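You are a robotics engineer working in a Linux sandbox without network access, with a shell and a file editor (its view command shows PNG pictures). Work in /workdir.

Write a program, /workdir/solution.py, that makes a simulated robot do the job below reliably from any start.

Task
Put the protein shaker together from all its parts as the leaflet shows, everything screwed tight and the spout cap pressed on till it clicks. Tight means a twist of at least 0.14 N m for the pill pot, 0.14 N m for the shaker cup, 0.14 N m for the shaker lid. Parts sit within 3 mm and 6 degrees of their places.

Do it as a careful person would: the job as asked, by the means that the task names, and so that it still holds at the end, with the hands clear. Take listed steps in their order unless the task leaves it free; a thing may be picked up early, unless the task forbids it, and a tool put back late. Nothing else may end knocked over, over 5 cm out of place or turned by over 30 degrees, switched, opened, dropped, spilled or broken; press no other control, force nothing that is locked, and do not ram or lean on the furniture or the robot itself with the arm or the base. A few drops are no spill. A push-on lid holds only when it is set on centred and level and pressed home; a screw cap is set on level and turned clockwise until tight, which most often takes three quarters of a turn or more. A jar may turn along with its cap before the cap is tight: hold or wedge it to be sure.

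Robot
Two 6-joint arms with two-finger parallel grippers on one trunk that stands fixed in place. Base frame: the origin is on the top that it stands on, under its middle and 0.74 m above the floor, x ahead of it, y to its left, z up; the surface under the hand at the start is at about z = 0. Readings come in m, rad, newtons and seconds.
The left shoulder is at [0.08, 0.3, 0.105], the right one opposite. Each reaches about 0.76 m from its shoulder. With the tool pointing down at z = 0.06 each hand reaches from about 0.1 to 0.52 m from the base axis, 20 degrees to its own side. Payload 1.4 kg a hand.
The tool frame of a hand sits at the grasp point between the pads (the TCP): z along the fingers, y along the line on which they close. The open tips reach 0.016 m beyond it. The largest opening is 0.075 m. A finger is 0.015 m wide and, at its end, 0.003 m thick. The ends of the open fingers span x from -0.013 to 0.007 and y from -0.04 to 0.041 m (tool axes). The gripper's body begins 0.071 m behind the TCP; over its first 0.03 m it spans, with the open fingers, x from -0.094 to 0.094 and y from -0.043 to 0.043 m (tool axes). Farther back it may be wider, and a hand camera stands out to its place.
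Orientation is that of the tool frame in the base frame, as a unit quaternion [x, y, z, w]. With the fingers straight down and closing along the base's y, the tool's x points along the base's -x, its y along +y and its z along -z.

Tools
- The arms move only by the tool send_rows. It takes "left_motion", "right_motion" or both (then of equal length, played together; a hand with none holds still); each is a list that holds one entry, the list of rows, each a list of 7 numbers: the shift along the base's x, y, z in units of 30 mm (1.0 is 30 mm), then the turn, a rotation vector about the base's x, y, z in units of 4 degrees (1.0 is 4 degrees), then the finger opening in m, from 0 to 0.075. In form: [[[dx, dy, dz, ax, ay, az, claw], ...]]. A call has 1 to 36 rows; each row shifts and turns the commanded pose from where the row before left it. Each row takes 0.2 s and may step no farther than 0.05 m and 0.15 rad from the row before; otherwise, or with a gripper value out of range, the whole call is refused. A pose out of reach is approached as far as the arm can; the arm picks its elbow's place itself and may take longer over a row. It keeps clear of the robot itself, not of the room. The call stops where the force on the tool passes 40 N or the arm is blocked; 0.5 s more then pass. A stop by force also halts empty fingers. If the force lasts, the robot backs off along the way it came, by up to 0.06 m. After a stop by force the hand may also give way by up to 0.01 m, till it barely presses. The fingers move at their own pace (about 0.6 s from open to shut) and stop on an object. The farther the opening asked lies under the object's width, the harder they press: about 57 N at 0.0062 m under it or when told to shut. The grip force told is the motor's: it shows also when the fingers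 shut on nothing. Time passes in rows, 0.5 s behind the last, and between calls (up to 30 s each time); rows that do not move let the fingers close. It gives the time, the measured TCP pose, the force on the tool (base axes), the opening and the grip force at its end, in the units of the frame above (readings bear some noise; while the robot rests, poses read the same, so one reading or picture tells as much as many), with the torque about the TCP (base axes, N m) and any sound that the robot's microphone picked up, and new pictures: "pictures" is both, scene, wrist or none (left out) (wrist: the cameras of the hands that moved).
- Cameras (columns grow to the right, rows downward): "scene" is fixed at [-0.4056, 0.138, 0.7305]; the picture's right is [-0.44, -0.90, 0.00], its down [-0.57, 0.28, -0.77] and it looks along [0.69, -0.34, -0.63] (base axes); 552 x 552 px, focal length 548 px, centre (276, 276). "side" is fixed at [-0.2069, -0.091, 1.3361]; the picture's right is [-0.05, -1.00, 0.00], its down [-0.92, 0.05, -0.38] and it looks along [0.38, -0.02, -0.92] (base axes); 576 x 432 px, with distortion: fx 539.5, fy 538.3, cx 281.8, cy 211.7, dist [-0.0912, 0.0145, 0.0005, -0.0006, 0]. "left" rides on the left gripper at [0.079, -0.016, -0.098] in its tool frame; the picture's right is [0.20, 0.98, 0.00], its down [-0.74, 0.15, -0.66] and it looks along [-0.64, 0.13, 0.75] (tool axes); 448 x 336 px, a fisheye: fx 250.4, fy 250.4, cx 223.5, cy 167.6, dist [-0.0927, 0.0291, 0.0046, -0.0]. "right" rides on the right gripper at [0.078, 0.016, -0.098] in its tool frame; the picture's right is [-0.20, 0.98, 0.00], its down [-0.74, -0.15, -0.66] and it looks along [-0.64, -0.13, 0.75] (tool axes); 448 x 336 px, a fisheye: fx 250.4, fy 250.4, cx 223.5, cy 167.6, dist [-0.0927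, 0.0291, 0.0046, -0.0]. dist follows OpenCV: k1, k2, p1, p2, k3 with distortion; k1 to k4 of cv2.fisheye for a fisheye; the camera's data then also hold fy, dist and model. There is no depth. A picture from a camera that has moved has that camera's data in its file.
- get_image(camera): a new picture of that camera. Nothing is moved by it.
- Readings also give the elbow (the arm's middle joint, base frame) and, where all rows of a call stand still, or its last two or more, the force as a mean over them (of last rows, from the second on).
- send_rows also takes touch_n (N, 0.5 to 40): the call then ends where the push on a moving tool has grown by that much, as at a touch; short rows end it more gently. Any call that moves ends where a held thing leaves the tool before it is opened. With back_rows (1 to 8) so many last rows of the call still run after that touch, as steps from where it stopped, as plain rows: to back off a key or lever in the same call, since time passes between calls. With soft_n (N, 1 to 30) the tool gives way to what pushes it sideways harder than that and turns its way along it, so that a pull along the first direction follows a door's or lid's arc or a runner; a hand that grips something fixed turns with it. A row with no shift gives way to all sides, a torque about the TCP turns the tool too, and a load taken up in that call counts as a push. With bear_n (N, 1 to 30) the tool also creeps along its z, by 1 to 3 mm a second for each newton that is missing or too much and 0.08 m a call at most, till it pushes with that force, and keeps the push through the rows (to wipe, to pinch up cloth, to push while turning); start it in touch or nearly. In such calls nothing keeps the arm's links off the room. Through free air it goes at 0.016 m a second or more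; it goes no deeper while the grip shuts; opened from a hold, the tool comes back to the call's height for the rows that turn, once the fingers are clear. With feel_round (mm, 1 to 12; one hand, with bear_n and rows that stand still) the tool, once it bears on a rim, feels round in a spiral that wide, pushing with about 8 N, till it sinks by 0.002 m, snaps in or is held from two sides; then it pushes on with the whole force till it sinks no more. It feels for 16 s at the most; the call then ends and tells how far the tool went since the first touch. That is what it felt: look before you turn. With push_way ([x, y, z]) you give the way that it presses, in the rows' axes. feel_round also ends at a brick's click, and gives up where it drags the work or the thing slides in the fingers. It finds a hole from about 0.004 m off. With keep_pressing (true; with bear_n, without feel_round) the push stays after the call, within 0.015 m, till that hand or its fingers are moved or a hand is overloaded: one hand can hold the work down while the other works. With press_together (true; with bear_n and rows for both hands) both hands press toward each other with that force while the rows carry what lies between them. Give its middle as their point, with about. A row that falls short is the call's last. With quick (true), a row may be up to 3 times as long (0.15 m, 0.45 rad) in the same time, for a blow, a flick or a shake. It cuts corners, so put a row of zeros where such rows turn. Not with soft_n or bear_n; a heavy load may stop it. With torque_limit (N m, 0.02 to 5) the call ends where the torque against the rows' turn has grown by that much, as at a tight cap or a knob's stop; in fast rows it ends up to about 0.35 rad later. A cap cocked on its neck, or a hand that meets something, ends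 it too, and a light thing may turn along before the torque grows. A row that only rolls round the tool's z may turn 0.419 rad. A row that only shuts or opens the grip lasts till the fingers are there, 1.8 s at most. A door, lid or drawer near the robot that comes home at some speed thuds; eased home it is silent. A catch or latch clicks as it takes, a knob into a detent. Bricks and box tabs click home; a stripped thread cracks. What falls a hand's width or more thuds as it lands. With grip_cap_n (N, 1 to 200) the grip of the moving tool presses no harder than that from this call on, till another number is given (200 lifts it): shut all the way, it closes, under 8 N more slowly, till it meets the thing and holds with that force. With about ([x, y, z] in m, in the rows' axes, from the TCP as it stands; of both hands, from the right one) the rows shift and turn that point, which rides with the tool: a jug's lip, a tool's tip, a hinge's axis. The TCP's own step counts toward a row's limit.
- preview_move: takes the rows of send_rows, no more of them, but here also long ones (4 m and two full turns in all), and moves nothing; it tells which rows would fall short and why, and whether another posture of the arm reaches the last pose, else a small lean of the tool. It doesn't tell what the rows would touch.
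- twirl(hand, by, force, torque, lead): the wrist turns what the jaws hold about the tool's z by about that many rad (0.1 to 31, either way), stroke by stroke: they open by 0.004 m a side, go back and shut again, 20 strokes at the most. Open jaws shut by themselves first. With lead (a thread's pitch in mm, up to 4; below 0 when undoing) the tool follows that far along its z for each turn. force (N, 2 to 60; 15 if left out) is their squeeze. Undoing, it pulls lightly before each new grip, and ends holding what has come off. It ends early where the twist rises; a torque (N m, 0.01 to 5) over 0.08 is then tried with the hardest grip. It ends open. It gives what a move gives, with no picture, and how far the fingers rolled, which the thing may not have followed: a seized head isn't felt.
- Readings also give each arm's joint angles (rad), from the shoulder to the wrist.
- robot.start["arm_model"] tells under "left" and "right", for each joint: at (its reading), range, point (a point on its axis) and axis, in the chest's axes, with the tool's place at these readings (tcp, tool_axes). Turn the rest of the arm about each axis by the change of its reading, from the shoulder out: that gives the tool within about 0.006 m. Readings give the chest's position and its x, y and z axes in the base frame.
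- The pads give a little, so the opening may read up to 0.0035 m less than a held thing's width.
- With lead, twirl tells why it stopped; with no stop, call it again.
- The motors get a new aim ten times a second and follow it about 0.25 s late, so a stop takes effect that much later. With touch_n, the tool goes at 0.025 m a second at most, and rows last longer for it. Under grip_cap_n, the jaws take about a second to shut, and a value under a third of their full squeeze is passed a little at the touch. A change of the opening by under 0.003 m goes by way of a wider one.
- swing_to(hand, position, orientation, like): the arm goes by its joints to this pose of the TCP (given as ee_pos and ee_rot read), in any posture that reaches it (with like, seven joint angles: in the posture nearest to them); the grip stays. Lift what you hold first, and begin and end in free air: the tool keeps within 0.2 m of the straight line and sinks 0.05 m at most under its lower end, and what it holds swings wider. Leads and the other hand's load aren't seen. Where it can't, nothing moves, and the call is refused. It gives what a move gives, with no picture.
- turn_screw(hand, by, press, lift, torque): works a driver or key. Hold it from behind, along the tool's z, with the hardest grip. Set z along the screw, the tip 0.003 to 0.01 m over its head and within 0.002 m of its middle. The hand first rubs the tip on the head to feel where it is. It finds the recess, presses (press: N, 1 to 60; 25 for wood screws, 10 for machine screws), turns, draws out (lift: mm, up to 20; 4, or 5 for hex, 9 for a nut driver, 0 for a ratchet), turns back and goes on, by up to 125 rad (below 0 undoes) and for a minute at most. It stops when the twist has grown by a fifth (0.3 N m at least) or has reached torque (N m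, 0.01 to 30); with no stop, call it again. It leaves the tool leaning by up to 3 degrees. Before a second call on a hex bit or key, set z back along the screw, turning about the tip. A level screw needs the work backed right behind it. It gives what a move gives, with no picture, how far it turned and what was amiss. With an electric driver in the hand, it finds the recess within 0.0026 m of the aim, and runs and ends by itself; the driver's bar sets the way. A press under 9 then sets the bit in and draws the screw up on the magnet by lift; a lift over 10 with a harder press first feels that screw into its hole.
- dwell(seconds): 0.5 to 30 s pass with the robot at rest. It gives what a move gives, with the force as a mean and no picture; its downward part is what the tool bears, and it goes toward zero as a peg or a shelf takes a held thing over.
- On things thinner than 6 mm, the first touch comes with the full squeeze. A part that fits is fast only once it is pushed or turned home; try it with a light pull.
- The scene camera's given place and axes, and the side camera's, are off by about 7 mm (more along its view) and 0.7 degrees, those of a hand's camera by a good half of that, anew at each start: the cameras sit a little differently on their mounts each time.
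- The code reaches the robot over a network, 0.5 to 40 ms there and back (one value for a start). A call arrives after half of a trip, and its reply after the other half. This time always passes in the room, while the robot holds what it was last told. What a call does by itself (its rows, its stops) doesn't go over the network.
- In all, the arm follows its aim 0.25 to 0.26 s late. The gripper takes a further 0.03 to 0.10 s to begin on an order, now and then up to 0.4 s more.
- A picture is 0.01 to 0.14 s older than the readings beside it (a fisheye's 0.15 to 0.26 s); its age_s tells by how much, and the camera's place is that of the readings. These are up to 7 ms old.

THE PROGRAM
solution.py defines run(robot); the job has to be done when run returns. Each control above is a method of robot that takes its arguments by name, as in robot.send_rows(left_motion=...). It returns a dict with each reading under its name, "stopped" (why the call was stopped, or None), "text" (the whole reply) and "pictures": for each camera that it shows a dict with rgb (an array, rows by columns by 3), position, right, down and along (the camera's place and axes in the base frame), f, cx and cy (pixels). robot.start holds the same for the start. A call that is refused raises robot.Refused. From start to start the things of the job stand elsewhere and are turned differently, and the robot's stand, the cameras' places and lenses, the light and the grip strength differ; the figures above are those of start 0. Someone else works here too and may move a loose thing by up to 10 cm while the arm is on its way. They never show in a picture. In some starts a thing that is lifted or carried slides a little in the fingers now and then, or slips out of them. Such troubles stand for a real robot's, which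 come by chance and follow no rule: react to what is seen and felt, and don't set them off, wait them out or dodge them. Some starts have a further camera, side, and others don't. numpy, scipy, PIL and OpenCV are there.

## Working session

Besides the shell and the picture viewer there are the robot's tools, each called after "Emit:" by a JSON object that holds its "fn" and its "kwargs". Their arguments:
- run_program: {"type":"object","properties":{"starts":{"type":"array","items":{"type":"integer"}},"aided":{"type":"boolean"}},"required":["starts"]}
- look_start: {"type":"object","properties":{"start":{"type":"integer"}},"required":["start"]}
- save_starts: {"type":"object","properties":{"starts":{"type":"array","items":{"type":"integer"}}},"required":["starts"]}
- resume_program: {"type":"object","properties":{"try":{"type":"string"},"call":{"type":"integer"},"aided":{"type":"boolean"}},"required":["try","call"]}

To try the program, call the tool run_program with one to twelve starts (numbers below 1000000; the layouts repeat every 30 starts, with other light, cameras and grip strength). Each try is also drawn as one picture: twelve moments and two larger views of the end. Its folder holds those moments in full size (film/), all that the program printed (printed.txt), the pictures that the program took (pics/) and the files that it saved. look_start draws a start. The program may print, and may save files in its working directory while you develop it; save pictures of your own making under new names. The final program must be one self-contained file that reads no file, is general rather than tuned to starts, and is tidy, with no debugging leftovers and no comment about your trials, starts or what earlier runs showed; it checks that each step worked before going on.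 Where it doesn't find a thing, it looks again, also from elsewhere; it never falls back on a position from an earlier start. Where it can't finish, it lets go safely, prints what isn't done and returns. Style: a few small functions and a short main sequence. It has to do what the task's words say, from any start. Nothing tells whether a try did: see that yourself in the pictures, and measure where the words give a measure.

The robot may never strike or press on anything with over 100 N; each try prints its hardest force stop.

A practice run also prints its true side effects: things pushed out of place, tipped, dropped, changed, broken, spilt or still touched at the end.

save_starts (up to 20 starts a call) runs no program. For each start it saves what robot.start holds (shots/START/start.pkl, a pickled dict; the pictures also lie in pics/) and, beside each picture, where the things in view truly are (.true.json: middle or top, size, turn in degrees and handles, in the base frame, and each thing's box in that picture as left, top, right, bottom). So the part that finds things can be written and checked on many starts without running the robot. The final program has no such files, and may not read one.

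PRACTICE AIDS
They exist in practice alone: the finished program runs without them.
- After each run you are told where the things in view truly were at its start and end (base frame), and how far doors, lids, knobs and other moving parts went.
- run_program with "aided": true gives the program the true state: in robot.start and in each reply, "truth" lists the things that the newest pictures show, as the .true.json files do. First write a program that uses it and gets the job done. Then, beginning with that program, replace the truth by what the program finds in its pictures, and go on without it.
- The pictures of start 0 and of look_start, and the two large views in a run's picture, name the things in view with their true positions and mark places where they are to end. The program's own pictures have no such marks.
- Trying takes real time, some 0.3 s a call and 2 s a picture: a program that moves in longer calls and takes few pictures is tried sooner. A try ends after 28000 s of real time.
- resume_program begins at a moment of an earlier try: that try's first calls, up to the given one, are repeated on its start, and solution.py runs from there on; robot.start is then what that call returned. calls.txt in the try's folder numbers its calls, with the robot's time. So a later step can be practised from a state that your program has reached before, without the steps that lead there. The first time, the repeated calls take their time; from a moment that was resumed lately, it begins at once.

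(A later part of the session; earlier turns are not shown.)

```bash
cd /workdir && cat src/4_finding.py src/5_arm.py
```

```text
# ---------------------------------------------------------------- finding things anywhere on the table

CELL = 0.004
MAP_X, MAP_Y = np.arange(-0.1, 0.85, CELL), np.arange(-0.75, 0.75, CELL)
MAP = grid(MAP_X, MAP_Y, [0.0]).reshape(len(MAP_X), len(MAP_Y), 3)


def seen_from_above(view, colour, height):
    """A map of where a level plane is seen in a colour."""
    return view.at(view.colours[colour] * view.free, view.project(MAP + [0, 0, height]))


def contrast(view, part, pose, others=()):
    """How much more of the part's colour there is within its outline than round it."""
    middle, reach = np.array([0, 0, part.height / 2]), np.hypot(part.reach, part.height / 2) + 0.006
    eye = apply(inv(pose), view.eye)
    axes, across = np.linalg.svd((middle - eye)[None])[2], np.linspace(-reach, reach, 40)
    plane = middle + grid([0.0], across, across) @ axes
    behind = eye + (plane - eye) * (1 + reach / norm(middle - eye))
    inside = part.shape.hides(behind, eye, 0).reshape(40, 40)
    around = cv2.dilate(inside.astype(np.uint8), np.ones((7, 7))).astype(bool) & ~inside
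    points = apply(pose, eye + (plane - eye) * (1 - 0.5 * reach / norm(middle - eye)))
    shown = unhidden(view, points, others).reshape(40, 40)
    if (inside & shown).sum() < 0.4 * inside.sum() or not (around & shown).any():
        return 0.0
    colour = view.at(view.colours[part.colour], view.project(points)).reshape(40, 40)
    return (colour[inside & shown].mean() - colour[around & shown].mean()) * ((inside & shown).sum() / inside.sum())**0.5


def turned_to_fit(view, part, pose, others):
    """Of all headings of a part that is not round, the one that the picture bears out best."""
    def support(T):
        points, normals = outline(view, part.shape, T, others)
        return view.support(points, normals, near).max() if len(points) > 12 else 0

    near = grid(*[np.linspace(-0.012, 0.012, 11)] * 2, [0.0])
    poses = pose @ turn(Z, ROUND * DEG) @ shift((part.radius - part.reach) / 2)
    return pose if part.round else max(poses, key=support)


def blobs(view, part, wanted):
    """The middles of the patches of a part's colour and about its size, the likeliest first."""
    low = min(part.height / 2, 0.025)
    colour = np.minimum(*(seen_from_above(view, part.colour, z) for z in (low, max(low, part.height - 0.05))))
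    patches = cv2.morphologyEx((colour > 0.4).astype(np.uint8), cv2.MORPH_CLOSE, np.ones((3, 3)))
    _, _, boxes, middles = cv2.connectedComponentsWithStats(patches)
    found, green = [], cv2.blur(seen_from_above(view, 'green', 0), (round(2 * part.radius / CELL) + 12,) * 2)
    for box, (j, i) in zip(boxes[1:], np.round(middles[1:]).astype(int)):
        slant = norm((MAP[i, j] - view.eye)[:2]) / view.eye[Z]
        misfit = abs(np.log(CELL * box[2:4].max() / (part.radius + part.reach + slant * low)))
        if misfit < 0.8 and wanted(MAP[i, j]):
            found.append((misfit - 2 * green[i, j], i, j))
    return [MAP[i, j] for _, i, j in sorted(found)]


def candidates(view, part, others, wanted):
    """Where a picture shows something like a part, at places that are wanted: (likeness, pose) for each."""
    found = []
    for blob in blobs(view, part, wanted)[:4]:
        pose = turned_to_fit(view, part, shift(*blob), others)
        seen = fit(view, part.shape, pose, 0.012 + 0.12 * part.height, others, lean=0.03)
        middle = apply(seen.pose, np.array([0, 0, seen.height]))
        stretch = (view.eye[Z] - seen.height) / (view.eye[Z] - middle[Z])
        place = view.eye + (middle - view.eye) * stretch
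        likeness = seen.score * contrast(view, part, seen.pose, others) * np.exp(-((stretch - 1) / 0.12)**2)
        found.append((likeness, shift(*place[:2]) @ turn(Z, heading(seen.pose))))
    return found


def leaflet_support(view, poses):
    """How well a picture shows a leaflet at each pose: paper within its outline, none round it, table before it."""
    def sample(colour, up, along):
        up, along = grid(up, along).T
        points = np.c_[0.13 * up * np.where(up < 0, 2, 1), 0.21 * along, 0.265 * np.maximum(up, 0)]
        return view.at(colour * view.free, view.project(apply(poses, points))).mean(1)

    wide, high = np.linspace(-0.9, 0.9, 7), np.linspace(0.1, 0.9, 5)
    paper, green = (cv2.blur(view.colours[name], (5, 5)) for name in ('paper', 'green'))
    facing = apply(inv(poses), view.eye[None])[:, 0] @ [-0.265, 0, 0.13] > 0
    return facing * (sample(paper, high, wide) + sample(paper - green, [0.04], wide)
                     + sample(green - paper, [-0.05], wide) + sample(paper, [0.95], wide) - sample(paper, [1.06], wide)
                     + sample(paper, high, [-0.94, 0.94]) - sample(paper, high, [-1.07, 1.07]))


class Surroundings:
    """The leaflets, the wall behind them, and low clutter wherever the table has not been seen bare.

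    The leaflet's pose is at the middle of its lower edge, with x pointing into it. A second one stands to its right."""

    BOARD = Shape(boxes=[(turn(Y, np.arctan2(0.13, 0.265)), np.array([0, -1.0, 0]), np.array([0.01, 0.21, 0.295]))])

    def __init__(self, views):
        self.leaflet, self.bare = np.eye(4), np.zeros(MAP.shape[:2], np.uint8)
        self.place_leaflet(views, np.arange(0.2, 0.7, 0.02), np.arange(-0.4, 0.6, 0.02), np.arange(-30, 121, 5))
        self.review(views)
        self.mark_bare(False)

    def place_leaflet(self, views, *ranges):
        x, y, angle = grid(*ranges).T
        poses = self.leaflet @ shift(x, y) @ turn(Z, angle * DEG)
        self.leaflet = poses[np.argmax(sum(leaflet_support(view, poses) for view in views))]

    def review(self, views):
        self.place_leaflet(views, *[np.linspace(-0.04, 0.04, 17)] * 2, np.arange(-6, 7))

    def mark_bare(self, cells):
        self.bare |= cells
        self.clear = CELL * cv2.distanceTransform(np.pad(self.bare[1:-1, 1:-1], 1), cv2.DIST_L2, 5)

    def in_front(self, point):
        x, y, _ = apply(inv(self.leaflet), point)
        return x < (0.01 if y < 0.21 else 0.19) and min(norm(point[:2] - [0.06, y]) for y in (-0.3, 0.3)) < 0.8

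    def distance(self, points):
        x, y, z = np.moveaxis(apply(inv(self.leaflet), points), -1, 0)
        board = np.maximum.reduce([(0.13 * z - 0.265 * x) / 0.295, z - 0.265, y - 0.21])
        cell = np.clip(np.round((points - MAP[0, 0])[..., :2] / CELL).astype(int), 0, np.subtract(self.bare.shape, 1))
        clutter = np.hypot(self.clear[cell[..., X], cell[..., Y]], np.maximum(z - 0.03, 0))
        return np.minimum.reduce([board - 0.01, 0.19 - x, 0.6 - y, clutter])

# ---------------------------------------------------------------- the arms

STIFFNESS = np.array([400, 480, 320, 13, 13, 13])

# An arm's errors, as expected and their spread: six joints, the sag of the wrist, the base's place and its lean.
ERRORS = np.r_[np.array([0, 0.5, 0.3, 0, 0, 0, 0.8]) * DEG, 0, 0, 0, 0, -0.9 * DEG]
ERROR_SPREAD = np.r_[np.array([0.5, 0.7, 0.7, 2, 2, 4, 0.3]) * DEG, 0.009, 0.006, 0.003, 0.4 * DEG, 0.4 * DEG]


class Arm:
    """One arm. Its poses are true ones: the errors of its joints' readings, as far as known, are allowed for."""

    def __init__(self, robot, name, errors):
        self.robot, self.name, self.errors, self.side = robot, name, errors, 1 if name == 'left' else -1
        self.plinth, self.reply, self.opening = shift(0.06, 0.3 * self.side, 0.1053), robot.start, OPEN
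        self.aim, self.target, self.load, self.held = self.reading, self.pose, None, None
        self.mount, _ = find_mount(robot.start['pictures'][name], self.reading, self.read('width'))

    def read(self, what):
        return np.array(self.reply[f'{self.name}_{what}'])

    @property
    def reading(self):
        return frame(self.read('ee_pos'), Rotation.from_quat(self.read('ee_rot')).as_matrix())

    @property
    def base(self):
        return self.plinth @ nudge(np.r_[self.errors[7:], 0], np.zeros(3))

    @property
    def q(self):
        q = angles(self.reading, self.plinth)
        return q + self.error(q)

    @property
    def pose(self):
        return chain(self.q, self.base)[-1]

    def error(self, q):
        """True less read angles."""
        return self.errors[:6] + self.errors[6] * sag(q)

    def solve(self, poses):
        """The true angles for poses of the tool; NaN where they are out of reach."""
        q = angles(poses, self.base)
        read = q - self.error(q)
        return np.where(np.all((read > LOWEST + 0.04) & (read < HIGHEST - 0.04), -1, keepdims=True), q, np.nan)

    def jacobian(self, q, point):
        """How a point that rides with the tool shifts, and how it turns, with each joint."""
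        joints = [(T[:3, axis], T[:3, 3]) for T, axis in zip(chain(q, self.base), AXES)]
        return np.array([np.r_[np.cross(axis, point - origin), axis] for axis, origin in joints]).T

    def balls(self, q, opening):
        """Centres and radii of balls that cover the arm and what it carries."""
        fingers = [(FINGER_BALLS + [0, opening / 2, 0, 0]) * [1, side, 1, 1] for side in (-1, 1)]
        hand = [HAND_BALLS * [1, -self.side, 1, 1]] + fingers
        if self.load:
            cover = cover_of(self.load)
            hand.append(np.c_[apply(self.held, cover[:, :3]), cover[:, 3]])
        frames, links = chain(q, self.base), {**LINK_BALLS, 6: np.vstack(hand)}
        return (np.concatenate([apply(frames[k], b[:, :3]) for k, b in links.items()], -2),
                np.concatenate([b[:, 3] for b in links.values()]))

    def send(self, aims, rest=1, **options):
        """Plays read poses as rows, and then rests. Raises Trouble if the arm is stopped or falls short."""
        steps = [difference(A, B) / ([0.03] * 3 + [4 * DEG] * 3) for A, B in zip([self.aim, *aims], aims)]
        rows = [[*map(float, step), float(self.opening)] for step in steps + [np.zeros(6)] * rest]
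        self.aim = aims[-1] if len(aims) else self.aim
        for first in range(0, len(rows), 36):
            self.reply = self.robot.send_rows(**{f'{self.name}_motion': [rows[first:first + 36]]}, **options)
            if self.reply['stopped'] or 'out of reach' in self.reply['text']:
                self.aim, self.target = self.reading, self.pose
                raise Trouble(f"the {self.name} arm stopped: {self.reply['stopped'] or 'out of reach'}")

    def follow(self, path, pace=1.0, push=0.0, **options):
        """Goes through closely spaced true angles. With push, the tool bears down with that many newtons."""
        if np.isnan(path).any():
            raise Trouble(f'the {self.name} arm cannot reach')
        poses = chain(path, self.base)[-1]
        self.target = poses[-1]
        bearing = np.array([-push * self.jacobian(q, T[:3, 3])[Z] / STIFFNESS for q, T in zip(path, poses)])
        path = np.vstack([angles(self.aim, self.plinth), (path - self.error(path) + bearing)[1:]])
        poses = chain(path, self.plinth)[-1]
        steps = np.array([difference(A, B) for A, B in zip(poses, poses[1:])])
        effort = np.maximum(norm(steps[:, :3], axis=1) / 0.035, norm(steps[:, 3:], axis=1) / 0.125) / pace
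        done = np.r_[0, np.cumsum(effort + 1e-9)]
        marks = np.linspace(0, done[-1], int(done[-1]) + 2)[1:]
        path = np.stack([np.interp(marks, done, joint) for joint in path.T], 1)
        self.send(chain(path, self.plinth)[-1], **options)

    def glide(self, pose, **options):
        """Goes to a pose on a straight line."""
        start = self.target
        twist = difference(start, pose)
        poses = np.array([nudge(s * twist, start[:3, 3]) @ start for s in np.linspace(0, 1, 12)])
        self.follow(angles(poses, self.base), **options)

    def grip(self, opening, force=200, **options):
        self.opening = min(opening, OPEN)
        self.send([], grip_cap_n=force, **options)

    def view(self, fresh=True):
        """A picture from the hand's camera, with the hand itself masked out."""
        if fresh:
            self.send([], pictures='wrist')
        view = View(self.reply['pictures'][self.name], self.mount)
        finger = np.vstack([FINGER, [(0.008, 0.022, -0.07), (-0.045, 0, -0.07)]]) + [0, self.read('width') / 2, 0]
        for body in (finger, finger * [1, -1, 1], grid([-0.09, 0.008], np.linspace(-0.06, 0.06, 5), [-0.068, -0.1])):
            cv2.fillConvexPoly(view.free, cv2.convexHull(np.round(view.project(body)).astype(np.int32)), 0)
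        view.free = cv2.erode(view.free, np.ones((3, 3)))
        view.arm, view.read = self, angles(self.reading, self.plinth)
        self.place(view)
        return view

    def place(self, view):
        """Sets the camera's pose of one of this arm's pictures by what is known now, and gives its true angles."""
        q = view.read + self.error(view.read)
        view.pose = chain(q, self.base)[-1] @ self.mount
        return q


def sag(q):
    """How the joints of the wrist give way to the weight of the hand."""
    pitch, swing, shares = q[..., 1:4].sum(-1), q[..., 4], np.zeros_like(q)
    shares[..., 3], shares[..., 4] = np.sin(pitch) * np.cos(swing), 0.55 * np.cos(pitch) * np.sin(swing)
    return shares


def cover_of(part):
    """Balls (x, y, z, radius) that cover a part."""
    heights = np.linspace(0.01, max(part.height - 0.015, 0.01), int(part.height / 0.025) + 1)
    return np.array([(0, 0, z, part.radius) for z in heights]
                    + [(x, 0, z1 / 2, r1) for _, r1, _, z1, x in part.shape.tubes if x])
```

```bash
cd /workdir && cat src/6_bench.py src/dev.py src/x.py
```

```text
# ---------------------------------------------------------------- what is known of the bench

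class Bench:
    """The arms and all that stands round them.

    A Kalman filter keeps the errors of the arms' joints and the places of the parts, from what the hands see."""

    def __init__(self, robot):
        self.robot, self.state = robot, np.r_[ERRORS, ERRORS, np.zeros(2 * len(PARTS))]
        self.doubt = np.diag(np.r_[ERROR_SPREAD, ERROR_SPREAD, np.ones(2 * len(PARTS))]**2)
        self.arms = [Arm(robot, 'left', self.state[:12]), Arm(robot, 'right', self.state[12:24])]
        self.shaker, self.standing, self.done = stack(PARTS[:1]), {}, 1
        self.fixed = [name for name in ('scene', 'side') if name in robot.start['pictures']]
        self.views = [View(robot.start['pictures'][name]) for name in self.fixed]
        self.views += [arm.view(fresh=False) for arm in self.arms]
        self.surroundings = Surroundings(self.views)

    def other(self, arm):
        return self.arms[arm is self.arms[0]]

    def slot(self, part):
        return 24 + 2 * (PARTS.index(part) if part in PARTS else 0) + np.arange(2)

    def pose(self, part):
        return shift(*self.state[self.slot(part)]) @ turn(Z, self.standing[part])

    def note(self, part, pose, doubt):
        """Takes a part to stand at a pose, and forgets where it stood."""
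        k = self.slot(part)
        self.doubt[k], self.doubt[:, k] = 0, 0
        self.state[k], self.doubt[k, k], self.standing[part] = pose[:2, 3], doubt**2, heading(pose)

    def sensitivity(self, view, part, point):
        """How the place and the lean that a hand's camera sees of a part depend on the state."""
        arm, q = view.arm, view.arm.place(view)
        H, J, base = np.zeros((5, len(self.state))), arm.jacobian(q, point)[:5], np.eye(5)
        base[:3, 3:] = np.cross(np.eye(3)[:2], point - arm.base[:3, 3]).T
        H[:, 12 * self.arms.index(arm) + np.arange(12)] = -np.c_[J, J @ sag(q), base]
        H[[X, Y], self.slot(part)] = 1
        return H

    def learn(self, view, part, seen):
        """Takes in a sighting of a part that stands on the table, unless it cannot be one."""
        point = apply(seen.pose, np.array([0, 0, seen.height]))
        H, ray = self.sensitivity(view, part, point), np.r_[point - view.eye, 0, 0]
        miss = np.r_[point - self.pose(part)[:3, 3] - [0, 0, seen.height], -seen.pose[Y, Z], seen.pose[X, Z]]
        noise = seen.doubt + np.outer(ray, ray) * 0.012**2 + np.diag([(0.0045 * norm(ray))**2] * 3 + [0.015**2] * 2)
        weights = inv(H @ self.doubt @ H.T + noise)
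        if miss @ weights @ miss > 25:
            return False
        gain = self.doubt @ H.T @ weights
        self.state += gain @ miss
        self.doubt -= gain @ H @ self.doubt
        self.standing[part] = self.standing[part] if part.round else heading(seen.pose)
        return True

    def hiding(self, but):
        """The shapes that may hide things in a picture."""
        return [(Surroundings.BOARD, self.surroundings.leaflet)] + [
            (part.shape, self.pose(part)) for part in self.standing if part not in but]

    def measure(self, view, near=0.42):
        """Measures the parts that a hand's picture shows where they are thought to be, and names them."""
        seen = set()
        self.doubt[range(24), range(24)] += (0.01 * np.tile(ERROR_SPREAD, 2))**2
        for part in sorted(self.standing, key=lambda p: norm(self.pose(p)[:3, 3] - view.eye)):
            pose = self.pose(part)
            H = self.sensitivity(view, part, pose[:3, 3])[:3]
            if norm(pose[:3, 3] + [0, 0, part.height] - view.eye) < near:
                spread = 0.004 + 2 * np.sqrt(np.trace(H @ self.doubt @ H.T))
                sighting = fit(view, part.shape, pose, min(spread, 0.03), self.hiding([part]))
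                if sighting.score > 0.33 and self.learn(view, part, sighting):
                    seen.add(part)
        view.arm.place(view)
        return seen

    def map_table(self, view):
        """Marks the table as bare where a hand's picture shows it so, and round the parts."""
        bare = (seen_from_above(view, 'green', 0) > 0.5) & (norm(MAP - view.eye, axis=-1) < 0.6)
        for part in self.standing:
            bare |= norm(MAP - self.pose(part)[:3, 3], axis=-1) < part.reach + 0.03
        self.surroundings.mark_bare(bare)

    def room(self, arm, q, opening=OPEN, skip=(), floor=-0.03, other=None):
        """How far the arm keeps from everything at the angles q; -1 where they are NaN."""
        room, valid = np.full(q.shape[:-1], -1.0), ~np.isnan(q).any(-1)
        centres, radii = arm.balls(q[valid], opening)
        posts = np.array([(0.06, 0.3 * arm.side, 0.062, 0.15), (0.06, -0.3 * arm.side, 0.062, 0.15), (-0.01, 0, 0.05, 0.7)]
                         + [(x, y, r, part.height) for part in self.standing if part not in skip
                            for x, y, _, r in self.footprint(part)])
        aside = np.hypot(centres[..., X, None] - posts[:, X], centres[..., Y, None] - posts[:, Y]) - posts[:, 2]
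        above = centres[..., Z, None] - posts[:, 3]
        gaps = np.where(np.minimum(aside, above) > 0, np.hypot(aside, above), np.maximum(aside, above))
        gaps[:, 4:, 0] = np.minimum(gaps[:, 4:, 0], norm(centres[:, 4:, None] - centres[:, None, :2], axis=-1).min(-1) - 0.04)
        gaps[:, :6, 0] = 1
        gaps = np.minimum.reduce([gaps.min(-1), centres[..., Z] - floor, self.surroundings.distance(centres)])
        partner = self.other(arm)
        places, sizes = partner.balls(partner.q if other is None else other, partner.opening)
        apart = (cdist(centres.reshape(-1, 3), places) - sizes).min(1).reshape(gaps.shape)
        gaps = np.minimum(gaps, apart - 0.018)
        room[valid] = (gaps - radii).min(-1)
        return room

    def footprint(self, part):
        cover = cover_of(part)
        cover = cover[np.unique(cover[:, X], return_index=True)[1]]
        return np.c_[apply(self.pose(part), cover[:, :3]), cover[:, 3]]


# ---------------------------------------------------------------- getting about

def stations(arm):
    """Angles of the arm with the hand well above the table."""
    bearing, reach, z, tilt, swing = grid(np.arange(-100, 101, 20) * DEG, [0.16, 0.24, 0.32, 0.4], [0.15, 0.24, 0.33],
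                                          np.array([0, 20, 45]) * DEG, np.array([-60, 0, 60]) * DEG).T
    q = arm.solve(shift(*arm.base[:2, 3], z) @ turn(Z, bearing) @ shift(reach) @ turn(Z, swing) @ turn(Y, np.pi - tilt))
    return q[~np.isnan(q).any(1)]


def route(bench, arm, goal):
    """Closely spaced angles from where the arm is to the goal, on a short way that keeps clear."""
    def room(q):
        return bench.room(arm, q, arm.opening if not arm.load else arm.load.width, floor=0.02 if CUP in bench.standing or bench.done > 4 or arm.load else 0.17)

    def walk(a, b):
        return np.linspace(nodes[a], nodes[b], int(np.abs(nodes[a] - nodes[b]).max() / 0.06) + 2)

    def toll(a, b):
        gap = room(walk(a, b))
        gone = np.linspace(0, cost[a, b], len(gap))
        least = np.minimum(0.012, np.minimum(gap[0] + 0.02 * gone, gap[-1] + 0.02 * gone[::-1]) - 0.003)
        return np.inf if (gap < least).any() else cost[a, b] * (1 + 4 * np.exp(-gap / 0.02).mean())

    ends = np.array([arm.q, goal])
    raised = arm.solve(shift(z=np.array([0.04, 0.08, 0.12]))[:, None] @ chain(ends, arm.base)[-1]).reshape(-1, 6)
    free = stations(arm)
    free = free[np.argsort(cdist(free, ends).sum(1))]
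    free = free[room(free) > 0.025]
    nodes = np.vstack([ends, raised[room(raised) > 0], free[:25], free[25::8]])
    cost, known = cdist(nodes * LEVERS, nodes * LEVERS) + 0.1, set()
    while True:
        total, before = dijkstra(cost, indices=1, return_predecessors=True)
        if np.isinf(total[0]):
            raise Trouble(f'no free way for the {arm.name} arm')
        way = [0]
        while way[-1] != 1:
            way.append(before[way[-1]])
        legs = list(zip(way, way[1:]))
        if known.issuperset(legs):
            return np.vstack([walk(a, b) for a, b in legs])
        for a, b in set(legs) - known:
            cost[a, b] = cost[b, a] = toll(a, b)
            known |= {(a, b), (b, a)}


def travel(bench, arm, pose):
    goal = arm.solve(pose)
    if np.isnan(goal).any():
        raise Trouble(f'the {arm.name} arm cannot reach')
    if np.abs(goal - arm.q).max() > 0.02:
        arm.follow(route(bench, arm, goal), pace=0.8 if arm.load else 1.0, rest=2)
        arm.aim = arm.reading


def resting_place(bench, arm):
    """Angles at which the arm is folded up, clear of things and out of the other's way."""
    bearing, reach, z, tilt = grid(np.arange(-90, 91, 10) * DEG, [0.15, 0.19], [0.24, 0.3, 0.36], [35 * DEG, 50 * DEG]).T
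    poses = shift(*arm.base[:2, 3], z) @ turn(Z, bearing) @ shift(reach) @ turn(Y, np.pi - tilt)
    q, away = arm.solve(poses), np.minimum(arm.side * poses[:, Y, 3], 0.35)
    return q[np.argmax(np.minimum(bench.room(arm, q), 0.04) + 0.15 * away - 0.01 * np.abs(bearing) - 0.02 * z)]


def park(bench, arm):
    travel(bench, arm, chain(arm.rest, arm.base)[-1])


# ---------------------------------------------------------------- looking for the parts

def identify(bench, parts, views):
    """Notes each part where most of the pictures show it; of two parts that claim one place, the likelier."""
    claims, others = [], bench.hiding(parts)
    taken = [bench.pose(part)[:3, 3] for part in bench.standing if part not in parts]
    for part in parts:
        found = [(k, *candidate) for k, view in enumerate(views)
                 for candidate in candidates(view, part, others, bench.surroundings.in_front) if candidate[0] > 0.08]
        for _, own, pose in found:
            votes = {k: like for k, like, T in sorted(found, key=lambda f: f[1]) if norm((T - pose)[:3, 3]) < 0.04}
            claims.append((sum(like**2 for like in votes.values()) + own**2, part, pose))
    missing = set(parts)
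    for weight, part, pose in sorted(claims, key=lambda claim: -claim[0]):
        if part in missing and weight > 0.04 and all(norm(pose[:3, 3] - place) > 0.045 for place in taken):
            bench.note(part, pose, 0.02)
            missing.remove(part)
            taken.append(pose[:3, 3])
    for part in missing:
        bench.standing.pop(part, None)


def look_round(bench, arm, points, count, been):
    """Takes pictures of points on the table from several sides, the least seen first."""
    views, weights = [], np.ones(len(points))
    for _ in range(count):
        q = stations(arm)
        q = q[bench.room(arm, q, floor=0.05 if CUP in bench.standing or bench.done > 4 else 0.17) > 0.03]
        x, y, z = np.moveaxis(apply(inv(chain(q, arm.base)[-1] @ arm.mount), points), -1, 0)
        shown = (np.abs(x) < z) & (-0.65 * z < y) & (y < np.where(np.abs(x) < 0.15 * z, 0.4, -0.1) * z)
        worth = shown * ramp(np.sqrt(x**2 + y**2 + z**2), 0.6, 0.25)
        k = np.argmax(np.sqrt(worth @ weights + 0.01) * np.minimum(cdist(q, been + [arm.q]).min(1), 1.5))
        been.append(q[k])
        weights *= 1 - 0.6 * worth[k]
        arm.follow(route(bench, arm, q[k]), rest=2)
        views.append(arm.view())
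    park(bench, arm)
    return views


def search(bench, parts, count):
    """Finds parts and measures their places, looking from further places while one is missing."""
    middle = grid(np.arange(0.15, 0.5, 0.15), [-0.15, 0.15], [0.0])
    anywhere = np.array([p for p in MAP[::20, ::20].reshape(-1, 3) if bench.surroundings.in_front(p)])
    been, views = {arm: [] for arm in bench.arms}, []
    for attempt in range(3):
        for arm in bench.arms:
            park(bench, arm)
        views += [View(bench.robot.get_image(camera=name)['pictures'][name]) for name in bench.fixed]
        identify(bench, parts, views)
        points = [bench.pose(part)[:3, 3] for part in parts if part in bench.standing]
        points = np.vstack(points + [anywhere if attempt or not points else middle[:len(points) - 1]])
        close = [view for arm in bench.arms for view in look_round(bench, arm, points, count + attempt, been[arm])]
        views += close
        identify(bench, parts, views)
        seen = set().union(*(bench.measure(view) for view in close))
        for view in close:
            view.arm.place(view)
            bench.map_table(view)
        parts = [part for part in parts if part not in seen]
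        if not parts:
            return views
    if not set(parts) <= set(bench.standing):
        raise Trouble('cannot find the ' + ' or the '.join(part.name for part in parts))
    return views


def survey(bench):
    """Finds everything, and with that the errors of the arms."""
    parts = [bench.shaker] + PARTS[1:]
    identify(bench, parts, bench.views)
    for arm in bench.arms:
        arm.rest = resting_place(bench, arm)
    bench.surroundings.review(search(bench, parts, 6))
    for arm in bench.arms:
        arm.rest = resting_place(bench, arm)
        park(bench, arm)

# ================================================================ practice only
import pickle, time as _time, traceback
np.set_printoptions(precision=1, suppress=True, linewidth=200)
LOG = []
TN = {'scoop': 'powder scoop', 'divider': 'pill divider', 'cup': 'shaker cup', 'lid': 'shaker lid', 'shaker': 'powder pot'}
TRUTH = {}
class Spy:
    def __init__(s, robot):
        s.robot, s.start, s.Refused = robot, robot.start, robot.Refused
        s.keep('start', {}, robot.start)
    def keep(s, name, kw, r):
        LOG.append((name, kw, r))
        for t in r.get('truth') or []: TRUTH[t['name']] = t
        x = [l for l in r['text'].split('\n') if not l.startswith(('left_', 'right_', 'chest', 'time', 'right joints', 'left joints', 'truth'))]
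        if any(x) and name != 'start': print(f'   #{len(LOG)-1} TEXT', ' / '.join(x)[:300])
        return r
    def __getattr__(s, name):
        return lambda **kw: s.keep(name, kw, getattr(s.robot, name)(**kw))
def true_pose(part):
    t = TRUTH[TN.get(part.name, part.name)]; yaw = np.radians(t['yaw'] + 90 * (part is DIVIDER))
    return shift(*t['centre'][:2], t['foot_top_z'][0]) @ turn(Z, yaw) @ shift(-{LOOP: 0.013, DIVIDER: 0.005}.get(part, 0))
def tshow(*parts):
    if TRUTH: print('      true', ' | '.join(f"{p.name} {true_pose(p)[:3,3]*1e3} yaw {TRUTH[TN.get(p.name,p.name)]['yaw']} tilt {TRUTH[TN.get(p.name,p.name)]['tilt']}" for p in parts))
def status(arm, tag=''):
    d = difference(arm.aim, arm.reading)
    print(f'   #{len(LOG)-1} {arm.name[0]} {tag} p', arm.pose[:3, 3] * 1e3, 'hd %.1f' % np.degrees(heading(arm.pose)), 'e', d[:3] * 1e3, np.degrees(d[3:]), 'F', arm.read('force'), 'T', arm.read('ft_torque').tolist(), 'w', arm.read('width'), arm.read('grasp_force'))
_run = run
def run(robot):
    t = _time.process_time()
    try: _run(Spy(robot))
    except Exception: print(traceback.format_exc()[-900:])
    print('calls', len(LOG), 'cpu %.0f' % (_time.process_time() - t))
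    if not globals().get('REPLAY'): pickle.dump(LOG, open('log.pkl', 'wb'))
def run(robot):
    bench = Bench(robot)
    survey(bench)
    if TRUTH:
        E = np.array([(bench.pose(p) - true_pose(p))[:2, 3] for p in bench.standing]) * 1e3
        print('mean', np.median(E, 0), {p.name: round(norm(e - np.median(E, 0))) for p, e in zip(bench.standing, E)})
        print('yaw', [round(np.degrees(heading(inv(true_pose(p)) @ bench.pose(p)))) for p in (SCOOP, LOOP, DIVIDER)], 'rest', [a.pose[:3, 3] * 1e3 for a in bench.arms])
        if 'leaflet' in TRUTH:
            t = TRUTH['leaflet']; D = inv(shift(*t['centre'][:2]) @ turn(Z, np.radians(t['yaw'] + 90)) @ shift(-0.0965)) @ bench.surroundings.leaflet
            print('leaflet', D[:2, 3] * 1e3, np.degrees(heading(D)).round())
    cv2.imwrite('bare.png', bench.surroundings.bare[::-1, ::-1] * 255)
```

```bash
cd /workdir && cat src/old_task.py; cat tools.py ed.py build.sh replay.py fake.py
```

```text
# ---------------------------------------------------------------- choosing how to do a step

Plan = namedtuple('Plan', 'room arm tilt side')
ENOUGH, AMPLE, HOVER = 0.004, 0.02, 0.025
HOLDS = {CUP: (0.054, (65,)), LID: (0.08, (65, 75)), CAP: (0.08, (65, 75))}


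def rise(part):
    """How far above its grip the open hand is clear of a part."""
    return max(part.height - part.grip_z + 0.035, 0.045)


def room_from_above(bench, arm, poses, part, skip, height=0.0):
    """The room that the hand has at poses of a grip on a part, and on its way down to them."""
    q = arm.solve(np.stack([poses, shift(z=max(rise(part), height) + 0.005) @ poses]))
    return bench.room(arm, q, min(part.width + 0.02, OPEN), skip, other=arm.partner_rest).min(0)


def pick_rooms(bench, arm, part, tilt):
    return room_from_above(bench, arm, bench.pose(part) @ grasps(part.grip_x, part.grip_z, part.sides, tilt), part, [part])


def seat_rooms(bench, arm, part, tilt):
    """The room at each heading of the hand as it holds a part on the shaker; to screw it, over a short stroke."""
    seat = shift(*bench.pose(bench.shaker)[:2, 3], part.seat)
    rooms = room_from_above(bench, arm, seat @ grasps(0, part.grip_z, ROUND * DEG, tilt), part, [part, bench.shaker],
                            bench.shaker.height + HOVER - part.seat)
    return np.min([np.roll(rooms, k) for k in range(-2, 3)], 0) if part in SCREWED else rooms


def hold_poses(arm, foot, z, tilts):
    """Poses of the hand as it holds a vessel from the side, and as it stands back before that."""
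    bearing = np.arctan2(*(foot - arm.base)[[Y, X], 3])
    side, tilt = grid(bearing + np.arange(-50, 51, 10) * DEG, np.array(tilts) * DEG).T
    poses = shift(*foot[:3, 3]) @ grasps(0, z, side, tilt)
    return poses, shift(-0.06 * np.cos(side), -0.06 * np.sin(side), 0.015) @ poses, np.abs(side - bearing)


def best_hold(bench, arm, foot, z, tilts, skip, other=None):
    poses, backs, swing = hold_poses(arm, foot, z, tilts)
    rooms = bench.room(arm, arm.solve(np.stack([poses, backs])), skip=skip, other=other).min(0)
    k = np.argmax(np.minimum(rooms, AMPLE) - 0.005 * swing)
    return rooms[k], poses[k], backs[k]


def plan(bench, part):
    """The arm and the grip that leave the most room for bringing a part to the shaker, and the room without fetching."""
    plans, at_shaker = [], -1
    for arm in bench.arms:
        helper = bench.other(arm)
        holding = best_hold(bench, helper, bench.pose(bench.shaker), *HOLDS[part], [part, bench.shaker],
                            helper.partner_rest)[0] if part in HOLDS else 1
        for tilt in part.tilts if holding > -1 else ():
            seating, rooms = min(seat_rooms(bench, arm, part, tilt).max(), holding), pick_rooms(bench, arm, part, tilt)
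            k = np.argmax(np.minimum(rooms, AMPLE) - 0.003 * swing_of(arm, bench.pose(part), part.sides))
            plans.append(Plan(min(seating, rooms[k], AMPLE) - 0.01 * (tilt - part.tilts[0]), arm, tilt, part.sides[k]))
            at_shaker = max(at_shaker, seating)
    return max(plans, key=lambda p: p.room, default=Plan(-1, None, 0, 0)), at_shaker


def swing_of(arm, pose, sides):
    """How far headings of the hand, counted from a pose's, are from pointing away from the shoulder."""
    return np.abs((heading(pose) + sides - np.arctan2(*(pose - arm.base)[[Y, X], 3]) + np.pi) % (2 * np.pi) - np.pi)


def site_worth(bench):
    """How well the steps that are left could be done with the shaker where it is."""
    shaker, standing, worth = bench.shaker, dict(bench.standing), 0.2
    for k in range(bench.done, len(PARTS)):
        best, at_shaker = plan(bench, PARTS[k])
        worth += max(best.room, -0.02) if at_shaker > ENOUGH else -1
        del bench.standing[PARTS[k]], bench.standing[bench.shaker]
        bench.shaker = stack(PARTS[:k + 1])
        bench.standing[bench.shaker] = 0.0
        if worth < -0.5:
            break
    bench.shaker, bench.standing = shaker, standing
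    return worth


# ---------------------------------------------------------------- handling

def pick(bench, arm, part, tilt, side):
    """Looks at a part from close by, grips it and lifts it."""
    grip, arm.opening = grasps(part.grip_x, part.grip_z, side, tilt), min(part.width + 0.02, OPEN)
    travel(bench, arm, shift(z=rise(part)) @ bench.pose(part) @ grip)
    if part not in bench.look(arm, near=0.25):
        raise Trouble(f'the {part.name} is not where it was')
    pose = bench.pose(part)
    arm.glide(shift(z=rise(part) - 0.012) @ pose @ grip, rest=0)
    arm.glide(pose @ grip, pace=0.4)
    arm.grip(0)
    if not -0.005 < arm.read('width') - part.width < 0.002:
        raise Trouble(f'the fingers missed the {part.name}')
    arm.load, arm.held = part, inv(arm.pose) @ pose
    del bench.standing[part]
    arm.glide(shift(z=rise(part)) @ pose @ grip, pace=0.5)
    sight_load(bench, arm, arm)


def sight_load(bench, arm, eye, against=None):
    """Measures how a part sits in the hand; with against, in relation to that thing in the same picture."""
    view, hiding = eye.view()
    load = arm.pose @ arm.held
    near = [(against.shape, bench.pose(against))] if against else []
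    seen = fit(view, arm.load.shape, load, 0.006, hiding + near, lean=0.02)
    if seen.score < 0.3:
        raise Trouble(f'the {arm.load.name} is not seen in the hand')
    off = np.zeros(3)
    if against:
        base = fit(view, against.shape, bench.pose(against), 0.008, hiding + [(arm.load.shape, seen.pose)], lean=0.02)
        if base.score < 0.3:
            raise Trouble(f'the {against.name} is not where it was')
        top = np.array([0, 0, against.height - 0.005])
        off = apply(bench.pose(against), top) - apply(base.pose, top)
    arm.held = inv(arm.pose) @ shift(*off) @ seen.pose


def carry(arm, foot, heading_of_hand):
    """The pose of the tool that sets the load upright with its foot at a point."""
    pose = shift(*foot) @ inv(arm.held)
    return shift(*foot) @ turn(Z, heading_of_hand - heading(pose)) @ inv(arm.held)


def let_go(arm, gap=0.016):
    part, arm.load = arm.load, None
    arm.grip(part.width + gap)
    arm.glide(shift(z=rise(part)) @ arm.pose, pace=0.5)


def take_hold(bench, arm, pose, back, part, where):
    """Grips a vessel from the side, going by a close look at it."""
    arm.opening = OPEN
    travel(bench, arm, back)
    view, hiding = arm.view()
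    seen = fit(view, part.shape, where, 0.012, hiding)
    if seen.score < 0.3:
        raise Trouble(f'the {part.name} is not where it was')
    point = np.array([0, 0, (pose - where)[Z, 3]])
    off = shift(*(apply(seen.pose, point) - apply(where, point)))
    arm.glide(off @ back, rest=0)
    arm.glide(off @ pose, pace=0.4)
    arm.grip(0, 30)
    if abs(arm.read('width') - 0.057) > 0.003:
        raise Trouble(f'the fingers missed the {part.name}')


def give_up_hold(arm):
    arm.grip(OPEN)
    arm.glide(shift(-0.06 * np.cos(heading(arm.pose)), -0.06 * np.sin(heading(arm.pose)), 0.015) @ arm.pose, pace=0.5)


def free_spots(bench, part):
    """Places on the bare table with room for a part and the fingers round it."""
    spots = grid(np.arange(0.12, 0.5, 0.03), np.arange(-0.3, 0.31, 0.03), [0.0])
    clear = bench.surroundings.distance(spots + [0, 0, 0.02])
    for other in set(bench.standing) - {part}:
        posts = bench.footprint(other)
        clear = np.minimum(clear, (cdist(spots[:, :2], posts[:, :2]) - posts[:, 3]).min(1))
    return shift(*spots[clear > part.radius + 0.025].T)


def best_spot(bench, arm, part, tilt, worth):
    """Where, and with which heading of the hand, an arm had best set a part down; first the spot's worth."""
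    spots, standing, state, doubt = free_spots(bench, part), dict(bench.standing), bench.state.copy(), bench.doubt.copy()
    rooms = room_from_above(bench, arm, spots[:, None] @ grasps(part.grip_x, part.grip_z, ROUND * DEG, tilt), part, [part])
    options = [(-np.inf, None, None)]
    for spot, room in zip(spots, rooms):
        if room.max() > ENOUGH:
            bench.note(part, spot, 0.01)
            k = np.argmax(np.minimum(room, AMPLE) - 0.003 * swing_of(arm, spot, ROUND * DEG))
            options.append((worth(bench) + min(room[k], AMPLE), spot, ROUND[k] * DEG))
    bench.standing, bench.state[:], bench.doubt = standing, state, doubt
    return max(options, key=lambda option: option[0])


def set_down(bench, arm, spot, side):
    part = arm.load
    travel(bench, arm, carry(arm, spot[:3, 3] + [0, 0, 0.05], side))
    sight_load(bench, arm, arm)
    arm.glide(carry(arm, spot[:3, 3] + [0, 0, 0.008], side), pace=0.5, rest=0)
    arm.glide(carry(arm, spot[:3, 3], side), pace=0.15, push=2)
    bench.note(part, arm.pose @ arm.held, 0.003)
    let_go(arm)
    bench.look(arm, near=0.25)


def relocate(bench, part, worth):
    """Moves a part, with whichever arm can, to the spot that is worth the most."""
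    options = []
    for arm in bench.arms:
        for tilt in np.array([0, 15, 30, 45]) * DEG:
            rooms = pick_rooms(bench, arm, part, tilt)
            if rooms.max() > 0:
                options.append((min(rooms.max(), AMPLE) - 0.01 * tilt, arm, tilt, part.sides[rooms.argmax()]))
    for _, arm, tilt, side in sorted(options, key=lambda option: -option[0]):
        value, spot, side_there = best_spot(bench, arm, part, tilt, worth)
        if value > 0:
            park(bench, bench.other(arm))
            pick(bench, arm, part, tilt, side)
            set_down(bench, arm, spot, side_there)
            return
    raise Trouble(f'no way to move the {part.name} within reach')


# ---------------------------------------------------------------- the steps

PITCH, THREAD = 0.003, 0.0045


def stroke_of(bench, arm, foot, widest):
    """The headings between which the hand is free to turn its load about a foot point, the first the greater."""
    sides = np.arctan2(*(foot[:2] - arm.base[:2, 3])[::-1]) + np.arange(-120, 121, 5) * DEG
    q = arm.solve(np.array([carry(arm, foot, side) for side in sides]))
    rooms = bench.room(arm, q, min(arm.load.width + 0.016, OPEN), [bench.shaker])
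    spans = [(min(b - a, widest / (5 * DEG)) + 400 * min(rooms[a:b + 1].min(), 0.015) - 0.01 * abs(a + b - 48), a, b)
             for a in range(49) for b in range(a + 3, 49) if rooms[a:b + 1].min() > -0.002 and (b - a) * 5 * DEG <= widest]
    if not spans:
        raise Trouble(f'no room to turn the {arm.load.name}')
    _, a, b = max(spans)
    return sides[b], sides[a]


def line_up(bench, arm, eye, side):
    """Brings the load over the shaker, till its foot is just above the rim and seen to be in line."""
    top = bench.pose(bench.shaker)[:3, 3] + [0, 0, bench.shaker.height]
    for height in (0.016, 0.008, 0.004):
        arm.glide(carry(arm, top + [0, 0, height], side), pace=0.3)
        sight_load(bench, arm, eye, bench.shaker)
        print('      off', ((arm.pose @ arm.held)[:3, 3] - top - [0, 0, height]) * 1e3, np.degrees((arm.pose @ arm.held)[:2, 2])); tshow(arm.load, bench.shaker); status(arm)


def turn_load(arm, foot, start, end, push, **options):
    """Turns the load about the upright through its foot, going down by the thread's pitch."""
    sides = np.linspace(start, end, int(abs(end - start) / 0.05) + 2)
    poses = [carry(arm, foot + [0, 0, PITCH * min(side - start, 0) / (2 * np.pi)], side) for side in sides]
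    arm.follow(angles(np.array(poses), arm.base), push=push, **options)


def grip_anew(arm, foot, start, end):
    arm.grip(arm.load.width + 0.016)
    turn_load(arm, foot, start, end, 0)
    arm.grip(0)

import pickle, json, numpy as np, cv2, glob, os
from PIL import Image
def load(s): return pickle.load(open(f'/workdir/shots/{s}/start.pkl','rb'))
def truth(s):
    T={}
    for f in glob.glob(f'/workdir/shots/{s}/pics/*.true.json'):
        for t in json.load(open(f))['things']: T.setdefault(t['name'],t)
    return T
def sheet(ims,cols,fn,scale=1.0):
    h=max(i.shape[0] for i in ims); w=max(i.shape[1] for i in ims)
    rows=(len(ims)+cols-1)//cols
    S=np.zeros((rows*h,cols*w,3),np.uint8)
    for k,i in enumerate(ims):
        S[(k//cols)*h:(k//cols)*h+i.shape[0],(k%cols)*w:(k%cols)*w+i.shape[1]]=i
    if scale!=1: S=cv2.resize(S,None,fx=scale,fy=scale,interpolation=cv2.INTER_CUBIC if scale>1 else cv2.INTER_AREA)
    Image.fromarray(S).save(fn)
def log(run): return pickle.load(open(f'/workdir/runs/{run}/log.pkl','rb'))
def crop(im,c,h,s):
    M=np.array([[s,0,s*(h-c[0])],[0,s,s*(h-c[1])]],float)
    return cv2.warpAffine(im,M,(int(2*h*s),int(2*h*s)),flags=cv2.INTER_CUBIC)
def gam(im,g=0.7): return (255*(im/255.)**g).astype(np.uint8)
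def sub(f,a,b,n=1):
    f='/workdir/src/'+f if '/' not in f else f
    s=open(f).read(); assert s.count(a)>=1,(f,a); assert n==0 or s.count(a)==n,(f,a,s.count(a)); open(f,'w').write(s.replace(a,b))
#!/bin/bash
# ./build.sh extra files -> solution.py
cd /workdir; cat src/[1-7]_*.py "$@" > solution.py; python3 -m py_compile solution.py
# python3 replay.py RUN [first_call last_call]: re-runs solution.py on the recorded replies, draws the fits
import sys; from tools import *
RUN=sys.argv[1]; REC=log(RUN); LO_,HI_=(int(sys.argv[2]),int(sys.argv[3])) if len(sys.argv)>3 else (0,-1)
class Done(BaseException): pass
class Fake:
    Refused=ValueError
    def __init__(s): s.start=REC[0][2]; s.k=0
    def __getattr__(s,name):
        def f(**kw):
            s.k+=1
            if s.k>=len(REC) or (HI_>0 and s.k>HI_): raise Done
            if REC[s.k][0]!=name or set(kw)!=set(REC[s.k][1]): print('DIVERGED at',s.k,name,set(kw),set(REC[s.k][1])); raise Done
            return REC[s.k][2]
        return f
REPLAY=True
src=sys.argv[4] if len(sys.argv)>4 else 'solution.py'
exec(compile(open(src).read(),src,'exec'))
IMS=[]; _fit=fit; F=Fake()
def fit(view,shape,pose,spread,others=(),**kw):
    s=_fit(view,shape,pose,spread,others,**kw)
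    if LO_<=F.k<=HI_ and s.doubt is not None:
        P0,_=outline(view,shape,pose,others); P,_=outline(view,shape,s.pose,others)
        if len(P):
            uv=view.project(P); c=(uv.min(0)+uv.max(0))/2; h=max(np.ptp(uv,axis=0).max()/2+10,25); z=160/h
            im=gam(crop(np.clip(view.image,0,255).astype(np.uint8),c,h,z)).copy()[:319,:319]
            for u in (uv-c+h)*z: cv2.circle(im,(int(round(u[0])),int(round(u[1]))),1,(255,255,0),-1)
            cv2.putText(im,f'#{F.k} s{s.score:.2f} {(s.pose-pose)[:3,3]*1e3}',(2,14),0,0.45,(255,255,255),1); IMS.append(im)
    return s
try: run(F)
except Done: pass
if IMS: sheet(IMS[:24],6 if len(IMS)>4 else 4,'v/a.png')
# kinematic dry run without pictures
import sys; from tools import *
class Fake:
    Refused=ValueError
    def __init__(s,k):
        s.start=load(k); s.start['truth']=list(truth(k).values()); s.r=dict(s.start); s.r['text']=''
    def send_rows(s,**kw):
        r=dict(s.r)
        for h in ('left','right'):
            for row in kw.get(h+'_motion',[[]])[0]:
                assert np.linalg.norm(row[:3])*.03<.05 and np.linalg.norm(row[3:6])*np.radians(4)<.15,row
                r[h+'_ee_pos']=np.array(r[h+'_ee_pos'])+np.array(row[:3])*.03
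                r[h+'_ee_rot']=(Rotation.from_rotvec(np.radians(4)*np.array(row[3:6]))*Rotation.from_quat(r[h+'_ee_rot'])).as_quat()
        s.r=r; return r
REPLAY=True
exec(open('solution.py').read())
Bench.look=lambda s,a,near=0:list(s.standing)
for k in sys.argv[1:]: TRUTH.clear(); LOG.clear(); print('start',k); run(Fake(int(k)))
```

```bash
cd /workdir && ls runs | tail -8 && ls runs/016_start9 runs/016_start9/film && cat runs/016_start9/printed.txt | head -30 && cat runs/016_start9/calls.txt | head -30; sed -n '/^def run/,$p' runs/013_start4/solution.py | head -150
```

```text
014_start9
015_start12
015_start3
015_start4
016_start17
016_start21
016_start4
016_start9
runs/016_start9:
calls.txt
film
film.png
log.pkl
pics
printed.txt
solution.py

runs/016_start9/film:
00_0s.png
01_7s.png
02_7s.png
03_9s.png
04_16s.png
05_22s.png
06_22s.png
07_28s.png
08_34s.png
09_39s.png
10_39s.png
11_43s.png
   #3 TEXT taken
   #4 TEXT taken
   #15 TEXT the left forearm leant on something, up to 37 N / hardest press of base, trunk or arm so far: 35 N / stops so far: 1 / stopped in row 15 (left hand): the arm was blocked (forearm on something outside); the commanded pose is now the measured one
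                ~~~~~~^^^^^^^^^^^^^^^^^
  File "solution.py", line 878, in search
    close = [view for arm in bench.arms for view in look_round(bench, arm, points, count + attempt, been[arm])]
                                                    ~~~~~~~~~~^^^^^^^^^^^^^^^^^^^^^^^^^^^^^^^^^^^^^^^^^^^^^^^^
  File "solution.py", line 860, in look_round
    arm.follow(route(bench, arm, q[k]), rest=2)
    ~~~~~~~~~~^^^^^^^^^^^^^^^^^^^^^^^^^^^^^^^^^
  File "solution.py", line 603, in follow
    self.send(chain(path, self.plinth)[-1], **options)
    ~~~~~~~~~^^^^^^^^^^^^^^^^^^^^^^^^^^^^^^^^^^^^^^^^^
  File "solution.py", line 587, in send
    raise Trouble(f"the {self.name} arm stopped: {self.reply['stopped'] or 'out of reach'}")
<run_path>.Trouble: the left arm stopped: stopped in row 15 (left hand): the arm was blocked (forearm on something outside); the commanded pose is now the measured one

calls 16 cpu 8
1 6.7 s send_rows
2 9.2 s send_rows
3 9.3 s get_image
4 9.4 s get_image
5 16.3 s send_rows
6 17.1 s send_rows
7 21.5 s send_rows
8 22.2 s send_rows
9 28.1 s send_rows
10 28.8 s send_rows
11 33.9 s send_rows
12 34.6 s send_rows
13 38.6 s send_rows
14 39.4 s send_rows
15 43.2 s send_rows
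def run(robot):
    bench = Bench(robot); bench.surroundings = Surroundings(); arm = bench.arms[1]
    for part in [bench.shaker] + PARTS[1:]: bench.note(part, true_pose(part), 0.01)
    T = shift(0.21, -0.2, 0.1) @ turn(Z, 0.6) @ turn(Y, np.pi - 20 * DEG); arm.opening = 0
    travel(bench, arm, T); arm.send([], rest=3)
    for ax in range(3):
        A = arm.aim; p0 = arm.reading[:3, 3]; out = []
        for s in (1, 2, 3, 4, 5, 4, 3, 2, 1, 0, -1, 0):
            arm.send([shift(*np.eye(3)[ax] * s * MM) @ A], rest=0, pressing=True); out.append(np.r_[(arm.reading[:3, 3] - p0) * 1e3, arm.read('force')[ax]])
        print('axis', ax); print(np.array(out).T)
    for tilt in (0, 30):
        T = shift(0.27, -0.27, 0.06) @ turn(Z, 0.2) @ turn(Y, np.pi - tilt * DEG)
        arm.glide(T); arm.glide(shift(z=-0.038) @ T, pace=0.3); A = arm.aim
        for s in range(0, 22, 3):
            arm.send([shift(z=-s * MM) @ A], rest=2, pressing=True); q = angles(arm.reading, arm.base)
            print(s, (angles(arm.aim, arm.base) - q) * 1e3, (-arm.jacobian(q, arm.reading[:3, 3]).T @ np.r_[arm.read('force'), arm.read('ft_torque')] * 10), arm.read('force'), arm.reading[:3, 3] * 1e3)
            if arm.read('force')[2] > 27: break
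        arm.glide(T)

# ================================================================ practice only
import pickle, time as _time, traceback
np.set_printoptions(precision=1, suppress=True, linewidth=200)
LOG = []
TN = {'scoop': 'powder scoop', 'divider': 'pill divider', 'cup': 'shaker cup', 'lid': 'shaker lid', 'shaker': 'powder pot'}
TRUTH = {}
class Spy:
    def __init__(s, robot):
        s.robot, s.start, s.Refused = robot, robot.start, robot.Refused
        s.keep('start', {}, robot.start)
    def keep(s, name, kw, r):
        LOG.append((name, kw, r))
        for t in r.get('truth') or []: TRUTH[t['name']] = t
        x = [l for l in r['text'].split('\n') if not l.startswith(('left_', 'right_', 'chest', 'time', 'right joints', 'left joints', 'truth'))]
        if any(x) and name != 'start': print(f'   #{len(LOG)-1} TEXT', ' / '.join(x)[:300])
        return r
    def __getattr__(s, name):
        return lambda **kw: s.keep(name, kw, getattr(s.robot, name)(**kw))
def true_pose(part):
    t = TRUTH[TN.get(part.name, part.name)]; yaw = np.radians(t['yaw'] + 90 * (part is DIVIDER))
    return shift(*t['centre'][:2], t['foot_top_z'][0]) @ turn(Z, yaw) @ shift(-{LOOP: 0.013, DIVIDER: 0.005}.get(part, 0))
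def tshow(*parts):
    if TRUTH: print('      true', ' | '.join(f"{p.name} {true_pose(p)[:3,3]*1e3} yaw {TRUTH[TN.get(p.name,p.name)]['yaw']} tilt {TRUTH[TN.get(p.name,p.name)]['tilt']}" for p in parts))
def status(arm, tag=''):
    d = difference(arm.aim, arm.reading)
    print(f'   #{len(LOG)-1} {arm.name[0]} {tag} p', arm.pose[:3, 3] * 1e3, 'hd %.1f' % np.degrees(heading(arm.pose)), 'e', d[:3] * 1e3, np.degrees(d[3:]), 'F', arm.read('force'), 'T', arm.read('ft_torque').tolist(), 'w', arm.read('width'), arm.read('grasp_force'))
_run = run
def run(robot):
    t = _time.process_time()
    try: _run(Spy(robot))
    except Exception: print(traceback.format_exc()[-900:])
    print('calls', len(LOG), 'cpu %.0f' % (_time.process_time() - t))
    if not globals().get('REPLAY'): pickle.dump(LOG, open('log.pkl', 'wb'))
```

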